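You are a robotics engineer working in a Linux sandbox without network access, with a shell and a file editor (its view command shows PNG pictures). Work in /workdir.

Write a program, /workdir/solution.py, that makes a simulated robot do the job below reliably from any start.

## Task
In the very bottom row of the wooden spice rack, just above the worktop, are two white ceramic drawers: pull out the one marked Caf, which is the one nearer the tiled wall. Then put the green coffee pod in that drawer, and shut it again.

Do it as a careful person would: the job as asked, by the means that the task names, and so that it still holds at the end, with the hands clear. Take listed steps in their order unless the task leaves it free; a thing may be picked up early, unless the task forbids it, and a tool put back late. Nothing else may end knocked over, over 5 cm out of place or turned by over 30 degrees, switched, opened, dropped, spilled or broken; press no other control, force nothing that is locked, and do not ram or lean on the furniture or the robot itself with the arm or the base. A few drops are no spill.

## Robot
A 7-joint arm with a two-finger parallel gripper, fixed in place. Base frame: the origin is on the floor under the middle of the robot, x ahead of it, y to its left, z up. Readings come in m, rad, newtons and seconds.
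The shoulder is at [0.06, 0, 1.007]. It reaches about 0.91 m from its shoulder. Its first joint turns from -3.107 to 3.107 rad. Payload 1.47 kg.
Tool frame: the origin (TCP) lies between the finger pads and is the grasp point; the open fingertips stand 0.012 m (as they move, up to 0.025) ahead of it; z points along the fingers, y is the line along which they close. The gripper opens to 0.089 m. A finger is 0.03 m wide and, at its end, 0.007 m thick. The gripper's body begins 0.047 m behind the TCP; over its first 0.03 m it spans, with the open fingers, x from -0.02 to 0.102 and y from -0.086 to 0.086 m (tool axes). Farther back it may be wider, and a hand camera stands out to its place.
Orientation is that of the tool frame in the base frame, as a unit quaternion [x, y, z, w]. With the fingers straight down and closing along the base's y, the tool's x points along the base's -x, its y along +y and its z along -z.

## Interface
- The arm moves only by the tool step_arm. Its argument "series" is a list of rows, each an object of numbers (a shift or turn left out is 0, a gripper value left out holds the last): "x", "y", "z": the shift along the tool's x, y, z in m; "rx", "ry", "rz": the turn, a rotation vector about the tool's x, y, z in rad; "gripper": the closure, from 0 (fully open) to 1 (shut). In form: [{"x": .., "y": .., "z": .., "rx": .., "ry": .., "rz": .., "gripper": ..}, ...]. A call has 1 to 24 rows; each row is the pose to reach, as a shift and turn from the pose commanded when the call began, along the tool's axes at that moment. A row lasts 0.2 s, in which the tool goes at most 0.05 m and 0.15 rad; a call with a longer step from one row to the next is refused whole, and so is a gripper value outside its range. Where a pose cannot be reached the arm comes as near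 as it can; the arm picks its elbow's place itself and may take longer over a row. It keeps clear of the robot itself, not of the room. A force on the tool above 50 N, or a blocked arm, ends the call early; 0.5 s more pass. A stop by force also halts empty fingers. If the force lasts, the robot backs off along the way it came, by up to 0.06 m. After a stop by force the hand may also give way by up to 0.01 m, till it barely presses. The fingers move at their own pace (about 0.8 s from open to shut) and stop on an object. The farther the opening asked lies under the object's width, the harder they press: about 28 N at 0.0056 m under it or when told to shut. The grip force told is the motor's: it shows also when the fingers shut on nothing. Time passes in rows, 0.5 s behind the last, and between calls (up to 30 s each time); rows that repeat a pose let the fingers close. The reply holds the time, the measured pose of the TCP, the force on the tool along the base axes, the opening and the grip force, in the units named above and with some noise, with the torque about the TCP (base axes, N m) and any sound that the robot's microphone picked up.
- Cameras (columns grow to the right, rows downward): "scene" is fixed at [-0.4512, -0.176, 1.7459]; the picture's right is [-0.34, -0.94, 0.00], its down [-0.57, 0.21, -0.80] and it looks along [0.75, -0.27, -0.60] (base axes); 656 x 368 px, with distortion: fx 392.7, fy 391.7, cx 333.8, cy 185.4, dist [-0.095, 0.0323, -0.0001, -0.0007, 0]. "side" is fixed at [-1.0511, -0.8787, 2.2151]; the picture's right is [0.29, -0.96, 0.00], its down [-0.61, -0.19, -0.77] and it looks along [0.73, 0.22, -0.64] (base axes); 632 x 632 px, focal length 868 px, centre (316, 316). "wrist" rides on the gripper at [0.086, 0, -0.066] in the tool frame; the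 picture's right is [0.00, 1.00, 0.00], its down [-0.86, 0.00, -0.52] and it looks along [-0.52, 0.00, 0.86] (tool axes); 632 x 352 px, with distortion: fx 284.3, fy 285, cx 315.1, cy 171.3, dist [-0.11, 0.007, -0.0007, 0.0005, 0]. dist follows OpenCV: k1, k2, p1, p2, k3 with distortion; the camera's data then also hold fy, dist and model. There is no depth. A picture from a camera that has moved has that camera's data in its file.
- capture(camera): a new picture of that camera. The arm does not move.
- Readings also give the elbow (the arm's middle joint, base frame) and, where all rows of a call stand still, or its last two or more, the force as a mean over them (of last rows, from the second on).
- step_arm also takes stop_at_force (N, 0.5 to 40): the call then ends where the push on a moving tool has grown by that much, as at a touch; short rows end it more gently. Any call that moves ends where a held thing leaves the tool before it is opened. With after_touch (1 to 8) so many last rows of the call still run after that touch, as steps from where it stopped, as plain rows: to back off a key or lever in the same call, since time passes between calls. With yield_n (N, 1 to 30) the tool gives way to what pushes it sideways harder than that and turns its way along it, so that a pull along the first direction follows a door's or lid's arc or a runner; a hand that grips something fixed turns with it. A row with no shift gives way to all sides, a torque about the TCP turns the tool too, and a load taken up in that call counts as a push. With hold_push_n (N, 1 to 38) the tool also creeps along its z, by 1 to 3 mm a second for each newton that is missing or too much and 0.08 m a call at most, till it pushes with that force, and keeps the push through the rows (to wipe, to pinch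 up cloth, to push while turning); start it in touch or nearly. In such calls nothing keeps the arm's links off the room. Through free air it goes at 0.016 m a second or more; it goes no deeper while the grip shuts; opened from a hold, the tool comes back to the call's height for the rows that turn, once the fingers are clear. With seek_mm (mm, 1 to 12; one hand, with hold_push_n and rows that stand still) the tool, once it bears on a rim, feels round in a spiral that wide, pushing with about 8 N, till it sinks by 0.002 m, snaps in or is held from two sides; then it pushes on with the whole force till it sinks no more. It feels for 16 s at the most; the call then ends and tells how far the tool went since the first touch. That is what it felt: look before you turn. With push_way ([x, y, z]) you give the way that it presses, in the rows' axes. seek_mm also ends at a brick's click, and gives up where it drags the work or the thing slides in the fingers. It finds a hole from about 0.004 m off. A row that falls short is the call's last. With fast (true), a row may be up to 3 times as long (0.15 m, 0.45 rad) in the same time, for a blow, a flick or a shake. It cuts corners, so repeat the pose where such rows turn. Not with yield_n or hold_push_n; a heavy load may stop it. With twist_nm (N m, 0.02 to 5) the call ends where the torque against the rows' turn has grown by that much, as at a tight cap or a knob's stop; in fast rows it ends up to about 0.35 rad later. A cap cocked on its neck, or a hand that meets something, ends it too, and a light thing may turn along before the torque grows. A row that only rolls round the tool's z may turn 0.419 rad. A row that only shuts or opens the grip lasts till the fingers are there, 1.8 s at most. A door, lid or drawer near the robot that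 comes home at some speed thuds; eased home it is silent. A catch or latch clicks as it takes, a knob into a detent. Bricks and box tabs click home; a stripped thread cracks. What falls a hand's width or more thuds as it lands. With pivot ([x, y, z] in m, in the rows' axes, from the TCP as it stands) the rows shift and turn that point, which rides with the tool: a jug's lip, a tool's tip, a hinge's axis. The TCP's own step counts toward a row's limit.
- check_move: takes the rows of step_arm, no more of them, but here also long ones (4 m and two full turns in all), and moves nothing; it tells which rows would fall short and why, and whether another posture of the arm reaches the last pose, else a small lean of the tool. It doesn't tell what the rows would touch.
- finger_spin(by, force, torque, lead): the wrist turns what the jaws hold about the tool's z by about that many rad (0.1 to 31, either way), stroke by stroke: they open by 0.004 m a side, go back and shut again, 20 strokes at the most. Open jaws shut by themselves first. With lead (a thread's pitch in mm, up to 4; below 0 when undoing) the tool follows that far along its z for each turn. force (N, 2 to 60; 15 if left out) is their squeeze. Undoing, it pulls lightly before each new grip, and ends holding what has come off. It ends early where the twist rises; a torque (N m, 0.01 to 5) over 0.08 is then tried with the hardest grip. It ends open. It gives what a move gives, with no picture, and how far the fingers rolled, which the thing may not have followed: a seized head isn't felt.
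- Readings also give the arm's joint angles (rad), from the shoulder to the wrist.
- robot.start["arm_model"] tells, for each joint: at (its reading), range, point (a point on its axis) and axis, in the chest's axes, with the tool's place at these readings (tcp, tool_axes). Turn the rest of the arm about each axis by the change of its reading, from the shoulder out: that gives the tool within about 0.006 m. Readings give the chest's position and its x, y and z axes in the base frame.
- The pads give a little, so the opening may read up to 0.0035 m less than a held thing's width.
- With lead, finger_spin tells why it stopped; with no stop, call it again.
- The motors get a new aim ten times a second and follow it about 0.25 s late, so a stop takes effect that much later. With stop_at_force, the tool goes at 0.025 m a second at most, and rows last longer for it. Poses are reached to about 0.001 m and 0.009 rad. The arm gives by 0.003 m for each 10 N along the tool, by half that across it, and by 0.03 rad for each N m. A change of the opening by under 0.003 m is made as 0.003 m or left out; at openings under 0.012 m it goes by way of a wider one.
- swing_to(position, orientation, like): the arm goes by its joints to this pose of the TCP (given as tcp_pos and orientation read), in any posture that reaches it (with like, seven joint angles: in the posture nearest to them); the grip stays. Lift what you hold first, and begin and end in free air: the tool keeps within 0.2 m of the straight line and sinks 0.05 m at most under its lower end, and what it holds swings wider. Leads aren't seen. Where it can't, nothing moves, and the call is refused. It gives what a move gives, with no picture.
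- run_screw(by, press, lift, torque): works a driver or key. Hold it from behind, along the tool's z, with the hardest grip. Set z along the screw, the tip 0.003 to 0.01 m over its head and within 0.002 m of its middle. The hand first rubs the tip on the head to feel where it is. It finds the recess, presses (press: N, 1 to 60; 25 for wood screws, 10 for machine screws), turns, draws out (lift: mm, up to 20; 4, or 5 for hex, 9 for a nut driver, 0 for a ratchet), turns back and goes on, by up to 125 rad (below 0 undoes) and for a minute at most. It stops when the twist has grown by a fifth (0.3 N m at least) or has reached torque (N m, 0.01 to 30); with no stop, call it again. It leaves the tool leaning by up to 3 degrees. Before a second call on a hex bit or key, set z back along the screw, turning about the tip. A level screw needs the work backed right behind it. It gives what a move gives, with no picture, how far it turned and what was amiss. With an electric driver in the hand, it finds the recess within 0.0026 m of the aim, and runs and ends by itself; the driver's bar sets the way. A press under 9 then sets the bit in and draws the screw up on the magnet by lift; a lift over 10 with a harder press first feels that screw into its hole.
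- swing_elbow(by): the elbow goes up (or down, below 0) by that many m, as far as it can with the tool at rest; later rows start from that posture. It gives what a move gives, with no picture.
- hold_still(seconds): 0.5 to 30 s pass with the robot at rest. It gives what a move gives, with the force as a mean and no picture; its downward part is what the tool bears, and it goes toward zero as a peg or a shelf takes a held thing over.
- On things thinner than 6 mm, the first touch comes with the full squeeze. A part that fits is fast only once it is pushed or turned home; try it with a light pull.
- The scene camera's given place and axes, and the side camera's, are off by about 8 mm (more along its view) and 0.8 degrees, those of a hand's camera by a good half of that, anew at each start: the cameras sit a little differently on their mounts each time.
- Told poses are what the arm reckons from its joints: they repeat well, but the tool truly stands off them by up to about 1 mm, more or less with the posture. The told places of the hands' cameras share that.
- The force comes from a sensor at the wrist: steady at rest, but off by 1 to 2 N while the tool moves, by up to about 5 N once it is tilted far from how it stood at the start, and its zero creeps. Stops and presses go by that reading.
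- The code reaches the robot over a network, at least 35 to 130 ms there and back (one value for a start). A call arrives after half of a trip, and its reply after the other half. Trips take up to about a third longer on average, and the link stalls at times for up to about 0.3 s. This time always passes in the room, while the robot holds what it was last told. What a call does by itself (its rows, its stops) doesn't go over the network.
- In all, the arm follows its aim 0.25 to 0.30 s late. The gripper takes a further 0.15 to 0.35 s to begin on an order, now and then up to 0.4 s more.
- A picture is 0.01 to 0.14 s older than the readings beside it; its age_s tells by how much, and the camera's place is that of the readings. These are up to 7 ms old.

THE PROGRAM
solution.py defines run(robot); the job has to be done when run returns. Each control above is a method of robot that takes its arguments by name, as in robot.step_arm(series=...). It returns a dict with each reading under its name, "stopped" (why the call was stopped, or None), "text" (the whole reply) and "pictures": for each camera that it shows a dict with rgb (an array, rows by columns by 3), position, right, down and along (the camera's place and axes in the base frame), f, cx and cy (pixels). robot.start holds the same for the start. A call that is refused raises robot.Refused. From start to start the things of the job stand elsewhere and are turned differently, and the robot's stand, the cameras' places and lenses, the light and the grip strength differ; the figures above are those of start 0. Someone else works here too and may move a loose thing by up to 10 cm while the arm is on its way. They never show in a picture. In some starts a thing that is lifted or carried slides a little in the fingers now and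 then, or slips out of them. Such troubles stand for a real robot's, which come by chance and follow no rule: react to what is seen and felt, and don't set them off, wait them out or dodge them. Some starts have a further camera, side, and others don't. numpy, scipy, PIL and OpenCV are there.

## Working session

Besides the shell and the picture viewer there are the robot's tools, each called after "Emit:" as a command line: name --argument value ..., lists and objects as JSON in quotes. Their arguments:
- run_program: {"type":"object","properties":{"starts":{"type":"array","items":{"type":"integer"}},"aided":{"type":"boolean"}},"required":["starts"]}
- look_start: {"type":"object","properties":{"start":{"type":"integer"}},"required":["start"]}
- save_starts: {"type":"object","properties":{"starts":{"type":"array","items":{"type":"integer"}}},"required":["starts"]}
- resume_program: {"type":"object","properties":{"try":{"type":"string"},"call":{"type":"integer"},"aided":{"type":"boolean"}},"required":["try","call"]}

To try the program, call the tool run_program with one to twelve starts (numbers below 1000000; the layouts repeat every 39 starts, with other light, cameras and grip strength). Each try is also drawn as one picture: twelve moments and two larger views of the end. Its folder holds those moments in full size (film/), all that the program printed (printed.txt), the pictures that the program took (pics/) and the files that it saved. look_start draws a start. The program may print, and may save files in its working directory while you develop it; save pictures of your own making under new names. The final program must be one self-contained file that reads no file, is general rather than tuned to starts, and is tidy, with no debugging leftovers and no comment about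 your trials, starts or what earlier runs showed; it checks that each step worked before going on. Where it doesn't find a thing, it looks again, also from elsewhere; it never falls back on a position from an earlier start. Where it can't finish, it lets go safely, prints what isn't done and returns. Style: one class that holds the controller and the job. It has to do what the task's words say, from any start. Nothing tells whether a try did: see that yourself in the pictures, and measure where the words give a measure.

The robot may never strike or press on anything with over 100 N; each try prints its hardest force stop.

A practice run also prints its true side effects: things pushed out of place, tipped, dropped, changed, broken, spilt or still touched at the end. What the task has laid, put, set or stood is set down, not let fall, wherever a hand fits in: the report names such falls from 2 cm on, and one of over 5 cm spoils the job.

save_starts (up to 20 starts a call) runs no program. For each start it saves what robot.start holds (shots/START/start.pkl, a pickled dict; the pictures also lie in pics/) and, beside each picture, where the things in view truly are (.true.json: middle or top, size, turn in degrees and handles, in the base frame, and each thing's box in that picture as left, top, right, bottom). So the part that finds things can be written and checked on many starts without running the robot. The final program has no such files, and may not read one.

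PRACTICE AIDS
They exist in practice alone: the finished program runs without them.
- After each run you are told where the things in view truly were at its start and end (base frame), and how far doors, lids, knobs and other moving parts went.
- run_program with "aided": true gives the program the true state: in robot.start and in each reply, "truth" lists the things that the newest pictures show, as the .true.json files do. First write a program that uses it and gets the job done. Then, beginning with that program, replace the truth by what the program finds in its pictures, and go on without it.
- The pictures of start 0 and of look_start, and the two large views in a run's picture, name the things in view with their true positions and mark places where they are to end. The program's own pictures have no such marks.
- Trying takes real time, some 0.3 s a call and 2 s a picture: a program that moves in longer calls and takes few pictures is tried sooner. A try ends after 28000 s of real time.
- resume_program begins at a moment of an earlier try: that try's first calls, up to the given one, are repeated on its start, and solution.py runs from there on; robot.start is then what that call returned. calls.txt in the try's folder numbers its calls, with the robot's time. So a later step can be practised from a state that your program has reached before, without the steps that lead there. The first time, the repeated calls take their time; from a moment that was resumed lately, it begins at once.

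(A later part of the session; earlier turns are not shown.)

```bash
cd /workdir && ls && wc -l main.py vis_real.py && cat main.py
```

```text
a.txt
b.txt
base.py
build.py
dev_log.py
dev_log2.py
dev_probe.py
dev_steep.py
dev_x.py
ex.py
fake.py
lib.py
looks.py
main.py
main_v1.py
ml.py
mont.py
mp.py
pics
runs
shots
sim.py
sol_v1.py
solution.py
start0
summ.py
sweep.py
t1.py
t10.py
t11.py
t12.py
t13.py
t14.py
t15.py
t16.py
t17.py
t18.py
t19.py
t2.py
t20.py
t21.py
t22.py
t3.py
t30.py
t31.py
t32.py
t33.py
t34.py
t35.py
t36.py
t4.py
t5.py
t6.py
t7.py
t8.py
t9.py
vis_real.py
vis_truth.py
viz
  571 main.py
  299 vis_real.py
  870 total
"""Open the spice rack's Café drawer, put the green coffee pod in it and shut it.

The job is planned in the rack's frame, which the cameras find at each start: its origin
is on the floor under the knob of the shut Café drawer, x points into the rack, y away
from the tiled wall and z up. A pose is a pair (position, rotation matrix) in that frame.
"""
from itertools import combinations, product

import cv2
import numpy as np
from scipy.ndimage import map_coordinates
from scipy.optimize import least_squares
from scipy.spatial.transform import Rotation

UP = np.array([0.0, 0.0, 1.0])
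STEPS = ("pulling out the drawer", "putting the pod in it", "shutting the drawer")

# The furniture's dimensions (m).
WORKTOP_Z = 0.92
WORKTOP_AREA = ((-0.68, -0.115), (0.12, 0.42))     # in front of the bottles and crocks
DRAWER_AREA = ((-0.055, -0.07), (0.05, 0.07))       # the open drawer's floor
KNOB_Z = 1.066
FACE_X = 0.024
CAFE_FACE = (-0.075, 0.0765, 1.032, 1.1295)     # y from, y to, z from, z to
TEA_FACE = (0.0845, 0.235, 1.032, 1.1295)
DRAWER_FLOOR_Z = 1.035
DRAWER_TRAVEL = 0.085
HIGHEST_RELEASE_Z = 1.106                       # of the TCP, with the pod in the drawer
OPEN_PLACES = ((-0.28, 0.32, 1.27), (-0.28, 0.2, 1.22))     # with room to turn the hand over
SPARE_PLACES = ((-0.22, 0.22), (-0.3, 0.18), (-0.16, 0.28))     # to set the pod down
FIXTURES = (
    ((-2.0, -0.3, 0.0), (0.14, 0.43, WORKTOP_Z)),   # worktop and its cupboards
    ((0.135, -0.3, 0.0), (0.9, 0.47, 2.4)),         # oven tower with its handles
    ((0.02, -0.095, 1.02), (0.14, 0.252, 2.4)),     # spice rack
    ((-0.01, 0.149, 1.055), (0.02, 0.169, 1.075)),  # the other bottom drawer's knob
    ((-0.01, -0.06, 1.38), (0.02, 0.22, 2.4)),      # the upper drawers' knobs
    ((-2.0, -0.6, 0.0), (0.14, -0.27, 2.4)),        # tiled wall
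    ((-2.0, -0.3, 1.24), (0.14, -0.085, 2.4)),      # wall shelf
    ((-2.0, -0.3, 0.9), (-0.16, -0.12, 1.3)),       # bottles along the wall
    ((-2.0, -0.3, 0.9), (-0.33, -0.055, 1.07)),     # crocks along the wall
    ((-2.0, -0.3, 0.9), (-0.45, -0.005, 1.07)),
)
RACK_PATTERN = (    # patches that are white (weight above 0) or wooden (below), by two corners
    (2, (FACE_X, -0.064, 1.043), (FACE_X, 0.064, 1.12)),    # bottom drawers
    (2, (FACE_X, 0.095, 1.043), (FACE_X, 0.223, 1.12)),
    (2, (FACE_X, -0.06, 1.39), (FACE_X, 0.22, 1.46)),       # upper drawers
    (1, (FACE_X, -0.06, 1.51), (FACE_X, 0.22, 1.58)),
    (1, (-0.15, 0.46, WORKTOP_Z), (0.1, 0.52, WORKTOP_Z)),  # floor, seen past the worktop
    (-1, (0.021, -0.08, 1.025), (0.021, 0.24, 1.025)),      # the rack's boards and sides
    (-1, (0.021, -0.08, 1.139), (0.021, 0.24, 1.139)),
    (-1, (0.021, -0.086, 1.03), (0.021, -0.086, 1.22)),
    (-1, (0.021, 0.244, 1.03), (0.021, 0.244, 1.22)),
    (-1, (0.1, -0.03, 1.25), (0.1, 0.19, 1.28)),            # its back, over the jars
    (-1, (0.135, 0.3, 1.0), (0.135, 0.33, 1.4)),            # side of the oven tower
    (-2, (-0.15, -0.05, WORKTOP_Z), (0.08, 0.25, WORKTOP_Z)),
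)

# The pod and the robot (m).
POD_HEIGHT = 0.024
POD_GAPS = (0.02, 0.046)        # openings at which the fingers can be holding the pod
KNOB_GAPS = (0.006, 0.022)
FULL_GAP = 0.089
PICK_GAP = 0.06
FINGER_REACH = 0.0245           # from the TCP to the tips of nearly shut fingers
FINGER_HALF_WIDTH = 0.015
WRIST_BACK = 0.2468             # from the TCP back to the sixth joint ...
WRIST_ASIDE = 0.076             # ... which lies this far off the tool's axis
ARM_LENGTH = 0.644              # usable distance from the shoulder to the sixth joint
ROBOT_BODY = (                  # upright cylinders in the base frame: x, y, radius, z from, z to
    (0.06, 0.0, 0.07, 0.0, 1.07),       # the arm's foot
    (-0.09, 0.195, 0.04, 0.0, 1.5),     # the mast
    (-0.11, 0.2, 0.1, 1.46, 1.6),       # the mast's head
)
MOUNT_ERROR = (0.003, 0.003, 0.006, 0.006, 0.006, 0.006)    # of the wrist camera: m and rad

# What counts as seen.
CELL = 0.002                    # size of a cell in the maps that are made from pictures (m)
RACK_LIKENESS = 0.78            # correlation with the rack's pattern
OUTLINE_SHARE = 0.6             # share of the drawers' outlines that has to lie on edges
POD_CONTRAST = 0.065            # how much greener than its surround the pod is at least


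class CoffeePodJob:
    """The arm's controller, the camera work and the job."""

    def __init__(self, robot):
        self.robot = robot
        self.state = start = robot.start
        model = start["arm_model"]
        chest, chest_axes = np.array(start["chest position"]), np.array(start["chest axes"]).T
        self.joint_zero = np.array(model["at"])
        self.joint_range = np.array(model["range"])
        self.joint_points = np.array(model["point"]) @ chest_axes.T + chest
        self.joint_axes = np.array([self.unit(chest_axes @ a) for a in model["axis"]])
        self.tool_zero = (chest_axes @ model["tcp"] + chest, Rotation.from_matrix(
            chest_axes @ np.array(model["tool_axes"]).T).as_matrix())
        self.rack = np.zeros(3)     # the rack frame's x, y and yaw in the base frame
        self.mount = np.zeros(6)    # shift and turn of the wrist camera from its told place
        self.surveyed = False       # whether the rack has been measured from near
        self.aim = None             # the pose last commanded, unless the arm was stopped
        self.travel = 0.0           # how far the drawer stands open
        self.clutter = np.zeros((0, 2))
        self.holding = False
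        self.done = 0               # how many of the job's steps are done

    # ---------------------------------------------------------------- geometry

    @staticmethod
    def unit(vector):
        return np.asarray(vector, float) / np.linalg.norm(vector)

    @staticmethod
    def turn(rotation_vector):
        return cv2.Rodrigues(np.asarray(rotation_vector, float))[0]

    @staticmethod
    def turn_vector(matrix):
        return Rotation.from_matrix(matrix).as_rotvec()

    @staticmethod
    def heading(degrees):
        return np.array([np.cos(np.radians(degrees)), np.sin(np.radians(degrees)), 0.0])

    def facing(self, fingers, camera_side):
        """The tool's rotation with the fingers and the wrist camera in these directions."""
        z = self.unit(fingers)
        x = self.unit(camera_side - z * np.dot(camera_side, z))
        return np.column_stack([x, np.cross(z, x), z])

    def leaning(self, to_wall, to_rack):
        """Fingers down, but pointing by these degrees to the tiled wall and to the rack."""
        slopes = np.tan(np.radians([to_rack, -to_wall]))
        return self.facing([*slopes, -1.0], self.heading(180))

    def rack_frame(self, rack=None):
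        x, y, yaw = self.rack if rack is None else rack
        return np.array([x, y, 0.0]), self.turn(UP * yaw)

    def blend(self, first, second, part):
        rotation = first[1] @ self.turn(self.turn_vector(first[1].T @ second[1]) * part)
        return first[0] + (second[0] - first[0]) * part, rotation

    def pose(self):
        origin, axes = self.rack_frame()
        return ((self.state["tcp_pos"] - origin) @ axes,
                axes.T @ Rotation.from_quat(self.state["orientation"]).as_matrix())

    def joints(self):
        return np.array(self.state["joint angles"])

    def gap(self):
        return self.state["finger_gap"]

    # -------------------------------------------------------------- kinematics

    def forward(self, joints):
        """The tool's pose, and a point and the axis of each joint."""
        origin, axes = self.rack_frame()
        rotation, shift = axes.T, -origin @ axes
        points, directions = [], []
        for point, axis, angle in zip(self.joint_points, self.joint_axes, joints - self.joint_zero):
            points.append(rotation @ point + shift)
            directions.append(rotation @ axis)
            rotation = rotation @ self.turn(axis * angle)
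            shift = points[-1] - rotation @ point
        pose = rotation @ self.tool_zero[0] + shift, rotation @ self.tool_zero[1]
        return pose, np.array(points), np.array(directions)

    def inverse(self, pose, joints, elbow_steps=0):
        """Joints for a pose by least motion, as the arm does it, or None if out of reach.

        During the first elbow_steps the third joint, which leans the elbow aside, is kept.
        """
        (low, high), lean = self.joint_range.T, joints[2]
        for step in range(elbow_steps + 25):
            (position, rotation), points, axes = self.forward(joints)
            error = np.r_[pose[0] - position, 0.3 * self.turn_vector(pose[1] @ rotation.T)]
            if step >= elbow_steps and np.linalg.norm(error) < 2e-4:
                return joints
            jacobian = np.vstack([np.cross(axes, position - points).T, 0.3 * axes.T])
            inverse = jacobian.T @ np.linalg.inv(jacobian @ jacobian.T + 1e-4 * np.eye(6))
            change = inverse @ error
            if step < elbow_steps:
                change += 0.6 * (lean - joints[2]) * (np.eye(7) - inverse @ jacobian)[2]
            joints = np.clip(joints + change / max(1.0, np.abs(change).max() / 0.3),
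                             low + 0.08, high - 0.08)
        return None

    def within_reach(self, pose, spare=0.0):
        shoulder = self.forward(self.joint_zero)[1][1]
        axis = pose[1][:, 2]
        way = shoulder - pose[0] + WRIST_BACK * axis
        along = way @ axis
        aside = np.linalg.norm(way - along * axis) - WRIST_ASIDE
        return np.hypot(along, aside) <= ARM_LENGTH - spare

    def posture(self, path):
        """Elbow-up joints for path's first pose from which the links stay clear along it."""
        origin, axes = self.rack_frame()
        position, rotation = path[0]
        way = origin + axes @ (position - WRIST_BACK * rotation[:, 2]) - self.joint_points[1]
        wrists = ((0.0, 1.0, 1.5), (2.0, 0.9, -0.8), (0.0, 1.0, -1.5), (2.0, 0.9, -2.3))
        for lean, wrist in product((0.0, 0.6, -0.6), wrists):
            seed = np.array([np.arctan2(way[1], way[0]), 0.2, lean, 1.5, *wrist])
            first = self.inverse(path[0], seed, elbow_steps=25)
            if (first is not None and first[5] > 0.25 and self.body_clearance(first).min() > 0.005
                    and self.can_follow(first, path)):
                return first
        return None

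    def can_follow(self, joints, path):
        for first, second in zip(path, path[1:]):
            for part in (0.25, 0.5, 0.75, 1.0):
                joints = self.inverse(self.blend(first, second, part), joints)
                if joints is None or self.clearance(*self.arm_balls(joints)) < 0.0:
                    return False
        return True

    # --------------------------------------------------------------- clearance

    def hand_balls(self, pose, gap):
        """Centres and radii of balls that fill out the hand."""
        half = gap / 2
        tip = FINGER_REACH - 0.055 + np.sqrt(0.055 ** 2 - (half - 0.009) ** 2)
        side = [(x, half + 0.0035, tip - 0.004, 0.004) for x in (-0.011, 0.011)]
        side += [(x, half + 0.007, tip - back, 0.008) for x in (-0.008, 0.008)
                 for back in (0.018, 0.038)]
        side += [(0, half + 0.025, tip - 0.057, 0.009), (0, half + 0.042, tip - 0.072, 0.009),
                 (0, 0.03, -0.068, 0.025), (0, 0.024, -0.1, 0.03), (0, 0.015, -0.13, 0.037)]
        balls = np.array(side + [(x, -y, z, r) for x, y, z, r in side] + [
            (0, 0, -0.165, 0.042), (0, 0, -0.205, 0.044), (0, 0, -0.25, 0.05),
            (0.06, 0, -0.1, 0.012), (0.09, 0, -0.075, 0.023), (-0.04, 0, -0.102, 0.024)])
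        return pose[0] + balls[:, :3] @ pose[1].T, balls[:, 3]

    def arm_balls(self, joints):
        """Centres and radii of balls that fill out the arm from the elbow to the wrist."""
        _, points, axes = self.forward(joints)
        elbow, wrist = points[3], points[5]
        bend = wrist - axes[4] * ((wrist - elbow) @ axes[4])
        housing = [elbow + axes[3] * offset for offset in (0.05, -0.025, -0.1)]
        return np.array([*housing, *np.linspace(bend, wrist, 6)]), np.array([0.07] * 8 + [0.065])

    def clearance(self, centres, radii, travel=None):
        """The least distance from these balls to the furniture and the drawer."""
        travel = self.travel if travel is None else travel
        low_y, high_y, low_z, high_z = CAFE_FACE
        boxes = np.array(FIXTURES + (
            ((FACE_X - travel, low_y, low_z), (0.1, high_y, high_z)),
            ((-0.009 - travel, -0.009, KNOB_Z - 0.009), (0.1, 0.009, KNOB_Z + 0.009))))
        outside = np.maximum(boxes[:, 0] - centres[:, None], centres[:, None] - boxes[:, 1])
        depth = np.minimum(outside.max(axis=2), 0)
        return (np.linalg.norm(np.maximum(outside, 0), axis=2) + depth - radii[:, None]).min()

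    def body_clearance(self, joints):
        """The least distances of the hand and the arm to the room and to the robot's body."""
        hand = self.hand_balls(self.forward(joints)[0], self.gap())
        centres, radii = map(np.concatenate, zip(hand, self.arm_balls(joints)))
        over_loose_things = (hand[0][:, 2] - hand[1]).min() - WORKTOP_Z - POD_HEIGHT
        origin, axes = self.rack_frame()
        x, y, z = (origin + centres @ axes.T).T[..., None]
        post_x, post_y, radius, bottom, top = np.transpose(ROBOT_BODY)
        to_posts = np.hypot(np.maximum(np.hypot(x - post_x, y - post_y) - radius, 0),
                            np.clip(z, bottom, top) - z) - radii[:, None]
        return np.array([min(self.clearance(centres, radii), over_loose_things), to_posts.min()])

    def route_is_clear(self, postures):
        """Whether a swing through the postures keeps its berth, or near its ends their room."""
        samples = np.vstack([np.linspace(a, b, int(np.abs(b - a).max() / 0.04) + 2)
                             for a, b in zip(postures, postures[1:])])
        gone = np.r_[0.0, np.cumsum(np.abs(np.diff(samples, axis=0)).max(axis=1))][:, None]
        room = np.array([self.body_clearance(joints) for joints in samples])
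        near_ends = np.minimum(room[0] + 0.03 * gone, room[-1] + 0.03 * (gone[-1] - gone))
        berth = (0.03 if self.surveyed else 0.08, 0.005)
        return np.all(room >= np.minimum(berth, near_ends - 0.003))

    # ------------------------------------------------------------------ motion

    def glide(self, *path, step=0.02, touch=None):
        """Go in straight lines through the poses; False if the arm was stopped on the way.

        With touch, the move ends at a contact of that many newtons.
        """
        poses = [self.aim or self.pose()]
        for goal in path:
            first = poses[-1]
            angle = np.linalg.norm(self.turn_vector(first[1].T @ goal[1]))
            count = int(max(np.linalg.norm(goal[0] - first[0]) / step, angle / (5 * step))) + 1
            poses += [self.blend(first, goal, (i + 1) / count) for i in range(count)]
        options = {} if touch is None else {"stop_at_force": touch}
        for begin in range(0, len(poses) - 1, 24):
            (position, rotation), *chunk = poses[begin:begin + 25]
            rows = [dict(zip(("x", "y", "z", "rx", "ry", "rz"), np.r_[
                (p - position) @ rotation, self.turn_vector(rotation.T @ r)].tolist()))
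                for p, r in chunk]
            self.state = self.robot.step_arm(series=rows, **options)
            self.aim = None if self.state["stopped"] else chunk[-1]
            if self.aim is None or np.linalg.norm(self.pose()[0] - self.aim[0]) > 0.005:
                return False
        return True

    def grip(self, gap):
        closure = float(np.clip(1.0 - gap / FULL_GAP, 0.0, 1.0))
        self.state = self.robot.step_arm(series=[{"gripper": closure}])
        if self.state["stopped"]:
            self.aim = None

    def rest_pose(self):
        return np.array([-0.24, 0.2, 1.2]), self.leaning(20, 0)

    def swing_route(self, goal):
        """Postures by which the arm gets to goal clear of the room, or None."""
        def detours(joints):
            position, rotation = self.forward(joints)[0]
            return [self.inverse((place, rotation), joints)
                    for place in (position + (-0.05, 0.07, 0.05), *np.array(OPEN_PLACES))]

        start = self.joints()
        turned = [np.r_[goal[0], start[1:]], np.r_[goal[0], start[1:6], goal[6]]]
        vias = [joints for joints in detours(start) + turned + detours(goal)[::-1]
                if joints is not None and self.body_clearance(joints).min() > 0.005]
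        for count in range(5):
            for chosen in combinations(vias, count):
                if self.route_is_clear([start, *chosen, goal]):
                    return [start, *chosen, goal]
        return None

    def swing_leg(self, first, second):
        """One short swing; where the robot refuses it, the tool takes the same way by rows."""
        origin, axes = self.rack_frame()
        position, rotation = self.forward(second)[0]
        try:
            self.state = self.robot.swing_to(
                position=(origin + axes @ position).tolist(),
                orientation=Rotation.from_matrix(axes @ rotation).as_quat().tolist(),
                like=second.tolist())
        except self.robot.Refused:
            return self.glide(*[self.forward(q)[0] for q in np.linspace(first, second, 5)[1:]])
        self.aim = None if self.state["stopped"] else (position, rotation)
        return self.aim is not None

    def swing(self, *path):
        """Go by the joints to path's first pose, in a posture that can follow the rest."""
        goal = self.posture(path)
        for _ in range(3):
            route = None if goal is None else self.swing_route(goal)
            if route is None:
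                return False
            postures = route[:1]
            for first, second in zip(route, route[1:]):
                postures += [*np.linspace(first, second, int(np.abs(second - first).max()) + 2)[1:]]
            for first, second in zip(postures, postures[1:]):
                if not self.swing_leg(first, second):
                    return False
                if np.abs(self.joints() - second).max() > 0.4:
                    break       # the robot chose another posture, so the route is planned anew
            else:
                return True
        return False

#VISION#

    # -------------------------------------------------------------- the drawer

    def knob_pose(self, travel, back=0.0):
        """The grip on the knob: level, fingers over and under it, slanted to be in reach."""
        fingers = self.heading(-30)
        knob = np.array([-travel, 0.0, KNOB_Z])
        return knob - (0.012 + back) * fingers, self.facing(fingers, self.heading(-120))

    def slide_drawer(self, goal):
        """Take the knob and ease the drawer against its stop at that travel."""
        self.grip(FULL_GAP)
        if not self.swing(self.knob_pose(self.travel, 0.06), self.knob_pose(self.travel),
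                          self.knob_pose(goal), self.knob_pose(goal, 0.06)):
            raise RuntimeError("the arm finds no way to the drawer's knob")
        self.measure_travel()
        for _ in range(4):
            self.grip(0.04)
            self.glide(self.knob_pose(self.travel, 0.03))
            self.glide(self.knob_pose(self.travel), step=0.005, touch=6)
            self.grip(0.0)
            if KNOB_GAPS[0] < self.gap() < KNOB_GAPS[1]:
                way, start = (1 if goal > 0 else -1), self.pose()[0]
                if abs(goal - self.travel) < 0.016 or self.glide(
                        self.knob_pose(goal - 0.015 * way), step=0.005, touch=10):
                    self.glide(self.knob_pose(goal + 0.01 * way), step=0.0006, touch=6)
                self.travel = np.clip(self.travel + start[0] - self.pose()[0][0], 0, DRAWER_TRAVEL)
            self.grip(0.04)
            self.glide(self.knob_pose(self.travel, 0.06))
            self.grip(FULL_GAP)
            self.measure_travel()
            if abs(self.travel - goal) < 0.004:
                self.travel = goal
                return
        raise RuntimeError("the drawer does not slide to its stop")

    # ----------------------------------------------------------------- the pod

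    def grasp_path(self, pod, yaw, tilt):
        """The poses over and at the pod, with the fingers closing level."""
        sin, cos = np.sin(np.radians(tilt)), np.cos(np.radians(tilt))
        rotation = self.facing(sin * self.heading(yaw) - cos * UP, self.heading(yaw))
        height = WORKTOP_Z + 0.006 + FINGER_HALF_WIDTH * abs(sin)
        tips = np.r_[pod, height] + 0.01 * sin * self.heading(yaw)
        position = tips - FINGER_REACH * rotation[:, 2]
        return (position - 0.08 * rotation[:, 2], rotation), (position, rotation)

    def plan_grasp(self, pod, travel, most_tilt):
        """The most upright grasp that is clear of the furniture and of loose things."""
        choices = []
        for tilt in range(-20, most_tilt + 1, 10):
            for yaw in range(0, 360, 15):
                path = self.grasp_path(pod, yaw, tilt)
                if not self.within_reach(path[0], 0.006):
                    continue
                balls = [self.hand_balls(self.blend(*path, part), PICK_GAP) for part in (0, 0.5, 1)]
                centres, radii = (np.concatenate(column) for column in zip(*balls))
                aloft = centres[:, 2] > WORKTOP_Z + 0.035
                room = self.clearance(centres[aloft], radii[aloft], travel)
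                if room < 0.008:
                    continue
                cost = abs(tilt) / 10 + abs(yaw - 200) / 180 + max(0.0, 0.025 - room) * 100
                near = np.linalg.norm(self.clutter[:, None] - centres[~aloft, :2], axis=2)
                cost += min(4.0, np.sum(np.maximum(0.0, 1 - near.min(axis=1) / 0.018)))
                choices.append((cost, yaw, tilt))
        for _, yaw, tilt in sorted(choices)[:30]:
            if self.posture(self.grasp_path(pod, yaw, tilt)) is not None:
                return yaw, tilt
        return None

    def holds_pod(self):
        if self.holding and self.state["stopped"]:
            self.state = self.robot.hold_still(seconds=0.5)     # emptied fingers need time to shut
        self.holding = self.holding and POD_GAPS[0] < self.gap() < POD_GAPS[1]
        return self.holding

    def pick(self, pod, most_tilt):
        """Take the pod, following it if it has moved. Gives the grasp's angles, or None."""
        self.grip(PICK_GAP)
        for _ in range(6):
            grasp = self.plan_grasp(pod, self.travel, most_tilt)
            if grasp is None or not self.swing(*self.grasp_path(pod, *grasp)):
                return None
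            expected, pod = pod, self.spot_pod_near(pod, 0.12)
            if pod is None:
                return None
            if np.linalg.norm(pod - expected) < 0.006:
                break
        else:
            return None
        over, at = self.grasp_path(pod, *grasp)
        self.glide(over, self.blend(over, at, 0.55))
        if self.glide(at, step=0.005, touch=5):
            seen = self.spot_pod_near(pod, 0.03)
            if seen is not None and np.linalg.norm(seen - pod) < 0.012:
                self.grip(0.0)
                self.holding = True
        if not self.holds_pod():
            self.grip(PICK_GAP)
        self.glide(over, step=0.012)
        return grasp if self.holds_pod() else None

    def release(self):
        self.grip(self.gap() + 0.01)
        self.holding = False

    def set_aside(self, grasp):
        """Set the held pod down on the open worktop, where an upright hand can take it."""
        for place in SPARE_PLACES:
            over, at = self.grasp_path(place, *grasp)
            if self.holds_pod() and self.swing(over, at) and self.holds_pod():
                self.glide(self.blend(over, at, 0.6))
                self.glide(self.blend(over, at, 1.04), step=0.004, touch=3)
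                self.release()
                self.glide(over)

    def drawer_path(self):
        """Poses from over the open drawer down to its floor, as upright as reach allows.

        The hand only fits in with its knuckles along the drawer's width, and the pod at the
        far end leaves room for it to lean back over the near wall.
        """
        def pose_at(position):
            for tilt in range(25, 60):
                pose = np.array(position), self.leaning(tilt, 20) @ self.turn(UP * np.radians(10))
                if self.within_reach(pose):
                    break
            return pose, tilt

        tilt = pose_at((-0.006, -0.026, 1.085))[1]
        end_z = np.interp(tilt, (25, 35, 42), (1.076, 1.088, 1.102))
        end = (-0.0045 - 0.364 * (end_z - 1.08), np.interp(tilt, (25, 35), (-0.024, -0.028)), end_z)
        return [pose_at(position)[0] for position in (
            (-0.045, 0.05, 1.2), (-0.035, 0.0, 1.182), (-0.028, -0.018, 1.162),
            (-0.022, -0.024, 1.135), (-0.0155, -0.026, 1.11), end)]

    def put_in_drawer(self):
        """Lower the held pod into the open drawer; True if it left the fingers there."""
        path = self.drawer_path()
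        if self.swing(*path) and self.holds_pod():
            self.glide(*path[1:], step=0.005, touch=4)
            height = self.pose()[0][2]
            if self.holds_pod() and height < HIGHEST_RELEASE_Z:
                self.release()
            self.glide(*[pose for pose in path[:0:-1] if pose[0][2] > height + 0.008], path[0],
                       step=0.008, touch=15)
        return not self.holds_pod() and np.linalg.norm(self.pose()[0] - path[0][0]) < 0.05

    # ----------------------------------------------------------------- the job

    def open_drawer(self):
        """Pull the drawer out, first moving the pod if the drawer would cover it."""
        for _ in range(6):
            pod = self.find_pod()
            if pod is None:
                raise RuntimeError("the pod was not found")
            if self.plan_grasp(pod, DRAWER_TRAVEL, 20) is not None:
                self.slide_drawer(DRAWER_TRAVEL)
                return pod
            if self.travel > 0.0:
                self.slide_drawer(0.0)
            grasp = self.pick(pod, 60)
            if grasp:
                self.set_aside(grasp)
        raise RuntimeError("the pod lies where the hand cannot take it")

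    def stow_pod(self, pod):
        """Get the pod into the open drawer, fetching it again if it is moved or slips.

        In a drawer too dark to show it, a pod that was let go there counts as in
        once none is to be had from the worktop.
        """
        placed = False
        for _ in range(8):
            grasp = self.pick(pod, 20)
            if grasp:
                placed = self.put_in_drawer()
                if self.holds_pod():
                    self.set_aside(grasp)
                elif self.pod_in_drawer():
                    return
            pod = self.find_pod() if grasp or not placed else None
            if pod is None and placed:
                return
            if pod is None:
                raise RuntimeError("the pod was lost")
            if self.plan_grasp(pod, DRAWER_TRAVEL, 20) is None:
                pod = self.open_drawer()
        raise RuntimeError("the pod could not be brought to the drawer")

    def run(self):
        try:
            self.find_rack()
            self.survey_rack()
            pod = self.open_drawer()
            self.done = 1
            self.stow_pod(pod)
            self.done = 2
            self.slide_drawer(0.0)
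            self.done = 3
        except (RuntimeError, self.robot.Refused) as trouble:
            print(f"Stopped because {trouble}. Not done: {', '.join(STEPS[self.done:])}.")
            self.set_aside((180, 0))
        if not self.holding:
            self.grip(FULL_GAP)
        if self.surveyed:
            self.swing(self.rest_pose())


def run(robot):
    CoffeePodJob(robot).run()
```

```bash
cd /workdir && cat vis_real.py && cat dev_log.py dev_log2.py && cat build.py
```

```text
    # ---------------------------------------------------------------- pictures

    def hidden(self, picture):
        """Where the robot's own hand or arm fills the picture."""
        mask = np.zeros(picture["rgb"].shape[:2], np.uint8)
        origin, axes = self.rack_frame()
        for centres, radii in (self.hand_balls(self.pose(), self.gap()),
                               self.arm_balls(self.joints())):
            depths = (origin + centres @ axes.T - picture["position"]) @ picture["along"]
            for pixel, radius, depth in zip(self.project(picture, centres), radii, depths):
                if depth > radius + 0.02 and tuple(pixel) != (-1, -1):
                    size = int(picture["f"] * (radius + 0.005) / depth) + 5
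                    cv2.circle(mask, tuple(pixel.astype(int).tolist()), size, 1, -1)
        return mask > 0

    def prepare(self, picture, camera):
        """The picture with its colour measures, which are NaN where the robot hides things."""
        picture = dict(picture, on_wrist=camera == "wrist")
        colours = cv2.GaussianBlur(picture["rgb"].astype(np.float32), (0, 0), 0.8)
        colours[self.hidden(picture)] = np.nan
        red, green, blue = np.log(colours + 6.0).transpose(2, 0, 1)
        return dict(picture, blue=colours[..., 2], pale=np.clip(blue - red, -1.2, 0.0),
                    green=green - 0.55 * red - 0.45 * blue)

    def look(self, camera="wrist"):
        self.state = self.robot.hold_still(seconds=0.5)
        return self.prepare(self.robot.capture(camera=camera)["pictures"][camera], camera)

    def project_base(self, picture, points, mount=None):
        """Columns and rows at which points of the base frame show; -1 for those behind."""
        axes = np.array([picture["right"], picture["down"], picture["along"]])
        local = (points - picture["position"]) @ axes.T
        if picture["on_wrist"]:
            mount = self.mount if mount is None else mount
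            local = (local - mount[:3]) @ self.turn(mount[3:])
        depth = np.maximum(local[..., 2], 1e-3)
        x, y = local[..., 0] / depth, local[..., 1] / depth
        k1, k2, p1, p2, k3 = picture.get("dist", (0.0,) * 5)
        r2 = x * x + y * y
        scale = 1 + r2 * (k1 + r2 * (k2 + r2 * k3)) + 2 * (p1 * y + p2 * x)
        column = picture["f"] * (x * scale + p2 * r2) + picture["cx"]
        row = picture.get("fy", picture["f"]) * (y * scale + p1 * r2) + picture["cy"]
        return np.where((r2 < 2.5)[..., None], np.stack([column, row], axis=-1), -1.0)

    def project(self, picture, points, rack=None, mount=None):
        origin, axes = self.rack_frame(rack)
        return self.project_base(picture, origin + points @ axes.T, mount)

    @staticmethod
    def sample(image, pixels):
        """The image's values at these columns and rows; NaN outside it."""
        return map_coordinates(image, (pixels[..., 1], pixels[..., 0]), order=1, cval=np.nan)

    # ---------------------------------------------------------- seeing the rack

    def match_rack(self, picture, places, yaws, least_seen):
        """The best likeness to the rack's pattern of white and wood, and its x, y and yaw."""
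        points, signs, weights = [], [], []
        for sign, first, second in RACK_PATTERN:
            counts = np.ceil(np.abs(np.subtract(second, first)) / 0.065).astype(int) + 1
            grid = np.meshgrid(*map(np.linspace, first, second, counts))
            points += list(np.reshape(grid, (3, -1)).T)
            signs += [np.sign(sign)] * counts.prod()
            weights += [abs(sign) / counts.prod()] * counts.prod()
        points, signs, weights = np.array(points), np.array(signs), np.array(weights)
        origins = np.column_stack([places, np.zeros(len(places))])
        knobs = self.project_base(picture, origins + KNOB_Z * UP)
        origins = origins[np.isfinite(self.sample(picture["pale"], knobs))]
        best = 0.0, self.rack
        for yaw in yaws:
            axes = self.turn(UP * yaw)
            faced = origins[(origins - picture["position"]) @ axes[:, 0] > 0.08]
            if not len(faced):
                continue
            pixels = self.project_base(picture, faced[:, None] + points @ axes.T)
            values = self.sample(picture["pale"], pixels)
            seen = np.isfinite(values) * weights
            total = seen.sum(axis=1, keepdims=True) + 1e-9
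            values, model = (v - (v * seen).sum(axis=1, keepdims=True) / total
                             for v in (np.nan_to_num(values), signs))
            scores = (seen * values * model).sum(axis=1) / np.sqrt(
                (seen * (values ** 2 + 0.003)).sum(axis=1) * (seen * model ** 2).sum(axis=1) + 1e-9)
            scores *= np.minimum(1.0, total[:, 0] / (least_seen * weights.sum()))
            if scores.max() > best[0]:
                best = scores.max(), np.r_[faced[scores.argmax(), :2], yaw]
        return best

    @staticmethod
    def lattice(centre, span, step):
        offsets = np.arange(-span, span + step / 2, step)
        return np.stack(np.meshgrid(offsets, offsets), axis=-1).reshape(-1, 2) + centre

    def match_rack_near(self, picture, rack, span, least_seen):
        yaws = rack[2] + np.radians(np.arange(-15, 15.1, 1.5))
        return self.match_rack(picture, self.lattice(rack[:2], span, 0.005), yaws, least_seen)

    def find_rack(self):
        """Place the rack roughly, by whichever camera shows it."""
        places = self.lattice(self.joint_points[1, :2], 1.1, 0.02)
        yaws = np.radians(np.arange(0, 360, 7.5))
        cameras = [name for name in ("scene", "side", "wrist") if name in self.state["pictures"]]
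        roll = -np.copysign(1.2, self.joints()[6])
        for _ in range(4):
            for camera in cameras:
                picture = self.look(camera)
                rack = self.match_rack(picture, places, yaws, 0.6)[1]
                likeness, rack = self.match_rack_near(picture, rack, 0.04, 0.6)
                if likeness > RACK_LIKENESS:
                    self.move_frame(rack)
                    return
            position, rotation = self.pose()
            inward = 0.015 * self.unit((self.joint_points[1] - position) * (1, 1, 0))
            self.glide((position + inward + 0.03 * UP, rotation @ self.turn(UP * roll)), touch=5)
        raise RuntimeError("the spice rack was not found")

    @staticmethod
    def outline(face, travel=0.0):
        """Points on a drawer face's edges, with the directions along the edges and outward."""
        low_y, high_y, low_z, high_z = face
        corners = np.array([(FACE_X - travel, y, z) for y, z in (
            (low_y, low_z), (high_y, low_z), (high_y, high_z), (low_y, high_z), (low_y, low_z))])
        points = np.vstack([np.linspace(a, b, 16)[2:-2] for a, b in zip(corners, corners[1:])])
        along = np.repeat(np.sign(np.diff(corners, axis=0)), 12, axis=0)
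        return points, along, np.cross(along, (1.0, 0.0, 0.0))

    def edge_profiles(self, picture, outline, offsets):
        """How sharply white ends at these offsets (px) outward from each outline point."""
        points, along, outward = outline
        pixels = self.project(picture, points)
        tangents = self.project(picture, points + 0.001 * along) - pixels
        normals = tangents[:, ::-1] * (1, -1)
        normals *= np.sum(normals * (self.project(picture, points + 0.001 * outward) - pixels),
                          axis=1, keepdims=True)
        normals /= np.linalg.norm(normals, axis=1, keepdims=True) + 1e-12
        inner, outer = (self.sample(picture["blue"], pixels[:, None] + normals[:, None]
                                    * (offsets + side)[:, None]) for side in (-1.0, 1.0))
        return inner - outer, pixels, normals

    def fit_rack(self, pictures):
        """Fit the rack's place and the wrist camera's mount to the bottom drawers' outlines.

        Gives the share of the visible outline that lies on edges.
        """
        outline = [np.vstack(pair) for pair in zip(self.outline(CAFE_FACE), self.outline(TEA_FACE))]

        def misfits(values, edges):
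            return np.concatenate([
                np.sum((self.project(picture, points, values[:3], values[3:]) - found) * normals, 1)
                for picture, points, found, normals in edges])

        def costs(values, edges):
            misfit = misfits(values, edges)
            return np.r_[0.4 * misfit / (1 + misfit ** 2) ** 0.25, values[3:] / MOUNT_ERROR]

        for reach in (12, 6, 3, 3):
            offsets, edges, visible = np.arange(-reach, reach + 0.1, 0.25), [], 0
            for picture in pictures:
                steps, pixels, normals = self.edge_profiles(picture, outline, offsets)
                seen = np.isfinite(steps).all(axis=1)
                clear = seen & (steps.max(axis=1) > 0.04 * np.nanpercentile(picture["blue"], 90))
                found = pixels + normals * offsets[steps.argmax(axis=1), None]
                visible += seen.sum()
                edges.append((picture, outline[0][clear], found[clear], normals[clear]))
            fit = least_squares(costs, np.r_[self.rack, self.mount], args=(edges,), x_scale=0.01)
            self.move_frame(fit.x[:3])
            self.mount = fit.x[3:]
        return np.sum(np.abs(misfits(fit.x, edges)) < 1.5) / max(visible, 40)

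    def move_frame(self, rack):
        """Take a new estimate of the rack's place, keeping the commanded pose where it is."""
        if self.aim is not None:
            (old_origin, old_axes), (origin, axes) = self.rack_frame(), self.rack_frame(rack)
            self.aim = ((old_origin + old_axes @ self.aim[0] - origin) @ axes,
                        axes.T @ old_axes @ self.aim[1])
        self.rack = np.array(rack)

    def survey_rack(self):
        """Measure the rack from afar, then from near, with the hand turned differently."""
        for view in ((np.array([-0.17, 0.11, 1.21]), self.leaning(35, 30)),
                     (np.array([-0.18, 0.15, 1.17]), self.facing(self.heading(-20), UP)),
                     (np.array([-0.22, 0.17, 1.22]), self.leaning(25, 35))):
            if self.swing(view):
                pictures = [self.look()]
                likeness, rack = self.match_rack_near(pictures[0], self.rack, 0.1, 0.3)
                if likeness > RACK_LIKENESS:
                    self.move_frame(rack)
                    if self.fit_rack(pictures) > OUTLINE_SHARE:
                        break
        else:
            raise RuntimeError("the bottom drawers were not recognised from near")
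        self.surveyed = True
        for view in (self.knob_pose(0.0, 0.1), self.worktop_views()[0]):
            if self.swing(view):
                pictures.append(self.look())
                share = self.fit_rack(pictures)
        if len(pictures) < 2 or share < OUTLINE_SHARE:
            raise RuntimeError("the bottom drawers could not be measured")

    def drawer_travel(self, picture):
        """The travel at which the Café drawer's outline lies on the picture's edges, or None."""
        travels, sharpness = np.arange(-0.01, DRAWER_TRAVEL + 0.01, 0.0005), []
        for travel in travels:
            outline = self.outline(CAFE_FACE, travel)
            steps = self.edge_profiles(picture, outline, np.array([-1.0, 0.0, 1.0]))[0].mean(axis=1)
            steps = steps[np.isfinite(steps)]
            sharpness.append(np.sum(np.sign(steps) * np.abs(steps) ** 0.5) / max(len(steps), 20))
        best = travels[np.argmax(sharpness)]
        rivals = np.array(sharpness)[np.abs(travels - best) > 0.01]
        return best if max(sharpness) > 1.5 * rivals.max() else None

    def measure_travel(self):
        """Read how far the drawer stands open from in front of it, drawing back if need be."""
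        for back in (0.06, 0.09, 0.12):
            self.glide(self.knob_pose(self.travel, back))
            travel = self.drawer_travel(self.look())
            if travel is not None:
                self.travel = float(np.clip(travel, 0.0, DRAWER_TRAVEL))
                return
        raise RuntimeError("the drawer's front is not to be seen")

    # ----------------------------------------------------------- seeing the pod

    def plan_view(self, picture, measure, area, height):
        """A map of a colour measure on a level plane, NaN at grazing sight, and the cells' x, y."""
        (low_x, low_y), (high_x, high_y) = area
        cells = np.stack(np.meshgrid(np.arange(low_x, high_x, CELL), np.arange(low_y, high_y, CELL),
                                     [height]), axis=-1)[:, :, 0]
        origin, axes = self.rack_frame()
        sight = (picture["position"] - origin) @ axes - cells
        steep = sight[..., 2] > 0.25 * np.linalg.norm(sight, axis=2)
        values = self.sample(picture[measure], self.project(picture, cells))
        return np.where(steep, values, np.nan), cells[..., :2]

    @staticmethod
    def ring_mean(image, inner, outer):
        """Means of a map over rings of these radii; NaN where most of a ring is unseen."""
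        span = np.arange(-int(outer / CELL), int(outer / CELL) + 1) * CELL
        radius = np.hypot(span[:, None], span)
        ring = ((radius >= inner) & (radius <= outer)).astype(np.float32)
        total, seen = (cv2.filter2D(layer.astype(np.float32), -1, ring / ring.sum(),
                                    borderType=cv2.BORDER_CONSTANT)
                       for layer in (np.nan_to_num(image), np.isfinite(image)))
        return np.where(seen > 0.3, total / np.maximum(seen, 0.3), np.nan)

    def spot_pod(self, picture, area=WORKTOP_AREA, floor=WORKTOP_Z):
        """The x and y of a green spot of the pod's size on that floor, or None."""
        wider = np.add(area, [[-0.05], [0.05]])
        green, cells = self.plan_view(picture, "green", wider, floor + 0.011)
        if np.isnan(green).all():
            return None
        green = np.maximum(green, np.nanmedian(green))      # red stains count as plain surround
        disc, ring = self.ring_mean(green, 0.0, 0.016), self.ring_mean(green, 0.03, 0.045)
        inside = np.all((cells >= area[0]) & (cells <= area[1]), axis=2) & np.isfinite(green)
        scores = np.nan_to_num(disc - ring) * inside
        best = np.unravel_index(scores.argmax(), scores.shape)
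        if scores[best] < POD_CONTRAST:
            return None
        near = np.linalg.norm(cells - cells[best], axis=2) < 0.035
        spot = near & (self.ring_mean(green, 0.0, 0.003) > ring[best] + 0.4 * scores[best])
        if spot.sum() < 40:
            return None
        moments = cv2.moments(cv2.convexHull((cells[spot] * 1000).astype(np.float32)))
        return np.array([moments["m10"], moments["m01"]]) / moments["m00"] / 1000

    def spot_pod_near(self, place, span):
        return self.spot_pod(self.look(), np.clip([place - span, place + span], *WORKTOP_AREA))

    def spot_clutter(self, picture, pod):
        """The x and y of the cells that small pale things cover on the worktop."""
        pale, cells = self.plan_view(picture, "pale", WORKTOP_AREA, WORKTOP_Z + 0.01)
        disc = cv2.getStructuringElement(cv2.MORPH_ELLIPSE, (25, 25))
        standing_out = cv2.morphologyEx(np.nan_to_num(pale, nan=-1.2), cv2.MORPH_TOPHAT, disc)
        covered = (standing_out > 0.3) & (np.linalg.norm(cells - pod, axis=2) > 0.028)
        return cells[::2, ::2][covered[::2, ::2]]

    def worktop_views(self):
        """Poses that show the worktop: from above, then slantwise under the rack."""
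        above = self.facing(0.58 * self.heading(270) - UP, self.heading(270))
        places = ((-0.26, 0.2, 1.25), (-0.38, 0.32, 1.2), (-0.18, 0.3, 1.2), (-0.42, 0.12, 1.2))
        return [(np.array(place), above) for place in places] + [
            (np.array([-0.2, 0.14, 1.03]), self.facing(self.heading(-25) - 0.1 * UP, UP))]

    def find_pod(self):
        """The pod's x and y on the worktop, or None. Notes what else lies there."""
        self.grip(FULL_GAP)
        for view in self.worktop_views():
            if self.swing(view):
                picture = self.look()
                pod = self.spot_pod(picture)
                if pod is not None:
                    self.clutter = self.spot_clutter(picture, pod)
                    return pod
        return None

    def pod_in_drawer(self):
        rotation = self.facing(self.leaning(38, 18)[:, 2], self.heading(270))
        return (self.swing((np.array([-0.07, 0.07, 1.19]), rotation))
                and self.spot_pod(self.look(), DRAWER_AREA, DRAWER_FLOOR_Z) is not None)



# ---- dev logging
np.set_printoptions(precision=4,suppress=True,linewidth=200)
import os,time
def _log(*a):
    if os.environ.get('FAKE'): print(*a)
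    else:
        with open('log.txt','a') as f: print(*a,file=f)
def _wrap(name):
    f=getattr(CoffeePodJob,name)
    def g(self,*a,**k):
        r=f(self,*a,**k); p,R=self.pose(); s=self.state
        F=np.array(s['contact_force'])@self.rack_frame()[1]
        extra=[l for l in s['text'].split('\n') if l and not any(l.startswith(x) for x in ('clock','tcp_pos','orient','contact_f','ft_tor','finger_','joint','elbow','chest','stops so','mean f'))]
        _log(f"{name} t={s['clock']} p={p} z={R[:,2].round(2)} F={F.round(1)} gap={s['finger_gap']} q={np.round(s['joint angles'],1)} ->{r}",' | '.join(e[:90] for e in extra))
        if any('heard' in e or 'leant' in e or 'blocked' in e or 'limit' in e for e in extra) or (name=='swing' and not r): print('!',name,s['clock'],p,r,' | '.join(e[:60] for e in extra))
        return r
    setattr(CoffeePodJob,name,g)
for _n in ('glide','swing','grip'): _wrap(_n)
def _wrap2(name):
    f=getattr(CoffeePodJob,name,None)
    if f is None: return
    def g(self,*a,**k):
        t=time.process_time(); r=f(self,*a,**k); _log('##',name,(r[0] if isinstance(r,tuple) and name=='inspect_pod' else r),'travel %.4f'%self.travel,'cpu %.1f'%(time.process_time()-t)); return r
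    setattr(CoffeePodJob,name,g)
for _n in ('plan_grasp','find_pod','inspect_pod','measure_travel','pod_in_drawer','pod_between_fingers','pick','find_rack','survey_rack'): _wrap2(_n)
_run0=run
def run(robot):
    f=robot.swing_to
    def g(**k):
        try: return f(**k)
        except robot.Refused as e:
            print('REFUSED',np.round(k['like'],2),e); raise
    robot.swing_to=g
    _run0(robot)
_look=CoffeePodJob.look
def _look2(self,camera='wrist'):
    import pickle,sys
    p=_look(self,camera); self.count=getattr(self,'count',0)+1; tag=sys._getframe(1).f_code.co_name
    raw={k:v for k,v in p.items() if k not in('blue','pale','green')}
    st={k:self.state[k] for k in('tcp_pos','orientation','finger_gap','joint angles')}
    pickle.dump(dict(tag=tag,pic=raw,state=st,rack=self.rack,mount=self.mount,travel=self.travel),open(f'look_{self.count:02d}_{tag}.pkl','wb'))
    return p
CoffeePodJob.look=_look2
for _n in ('spot_pod','fit_rack','match_rack_near','drawer_travel','put_in_drawer'): _wrap2(_n)
_sv=CoffeePodJob.survey_rack
def _sv2(self):
    _sv(self); o,A=self.rack_frame(); print('RACK middle',(o+A@[.077,0,0])[:2].round(4),'yaw %.2f'%np.degrees(self.rack[2]))
CoffeePodJob.survey_rack=_sv2
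import sys
vis=sys.argv[1]; src=open('main.py').read().replace('#VISION#\n',open(vis).read())
for extra in sys.argv[2:]: src+=open(extra).read()
open('solution.py','w').write(src)
```

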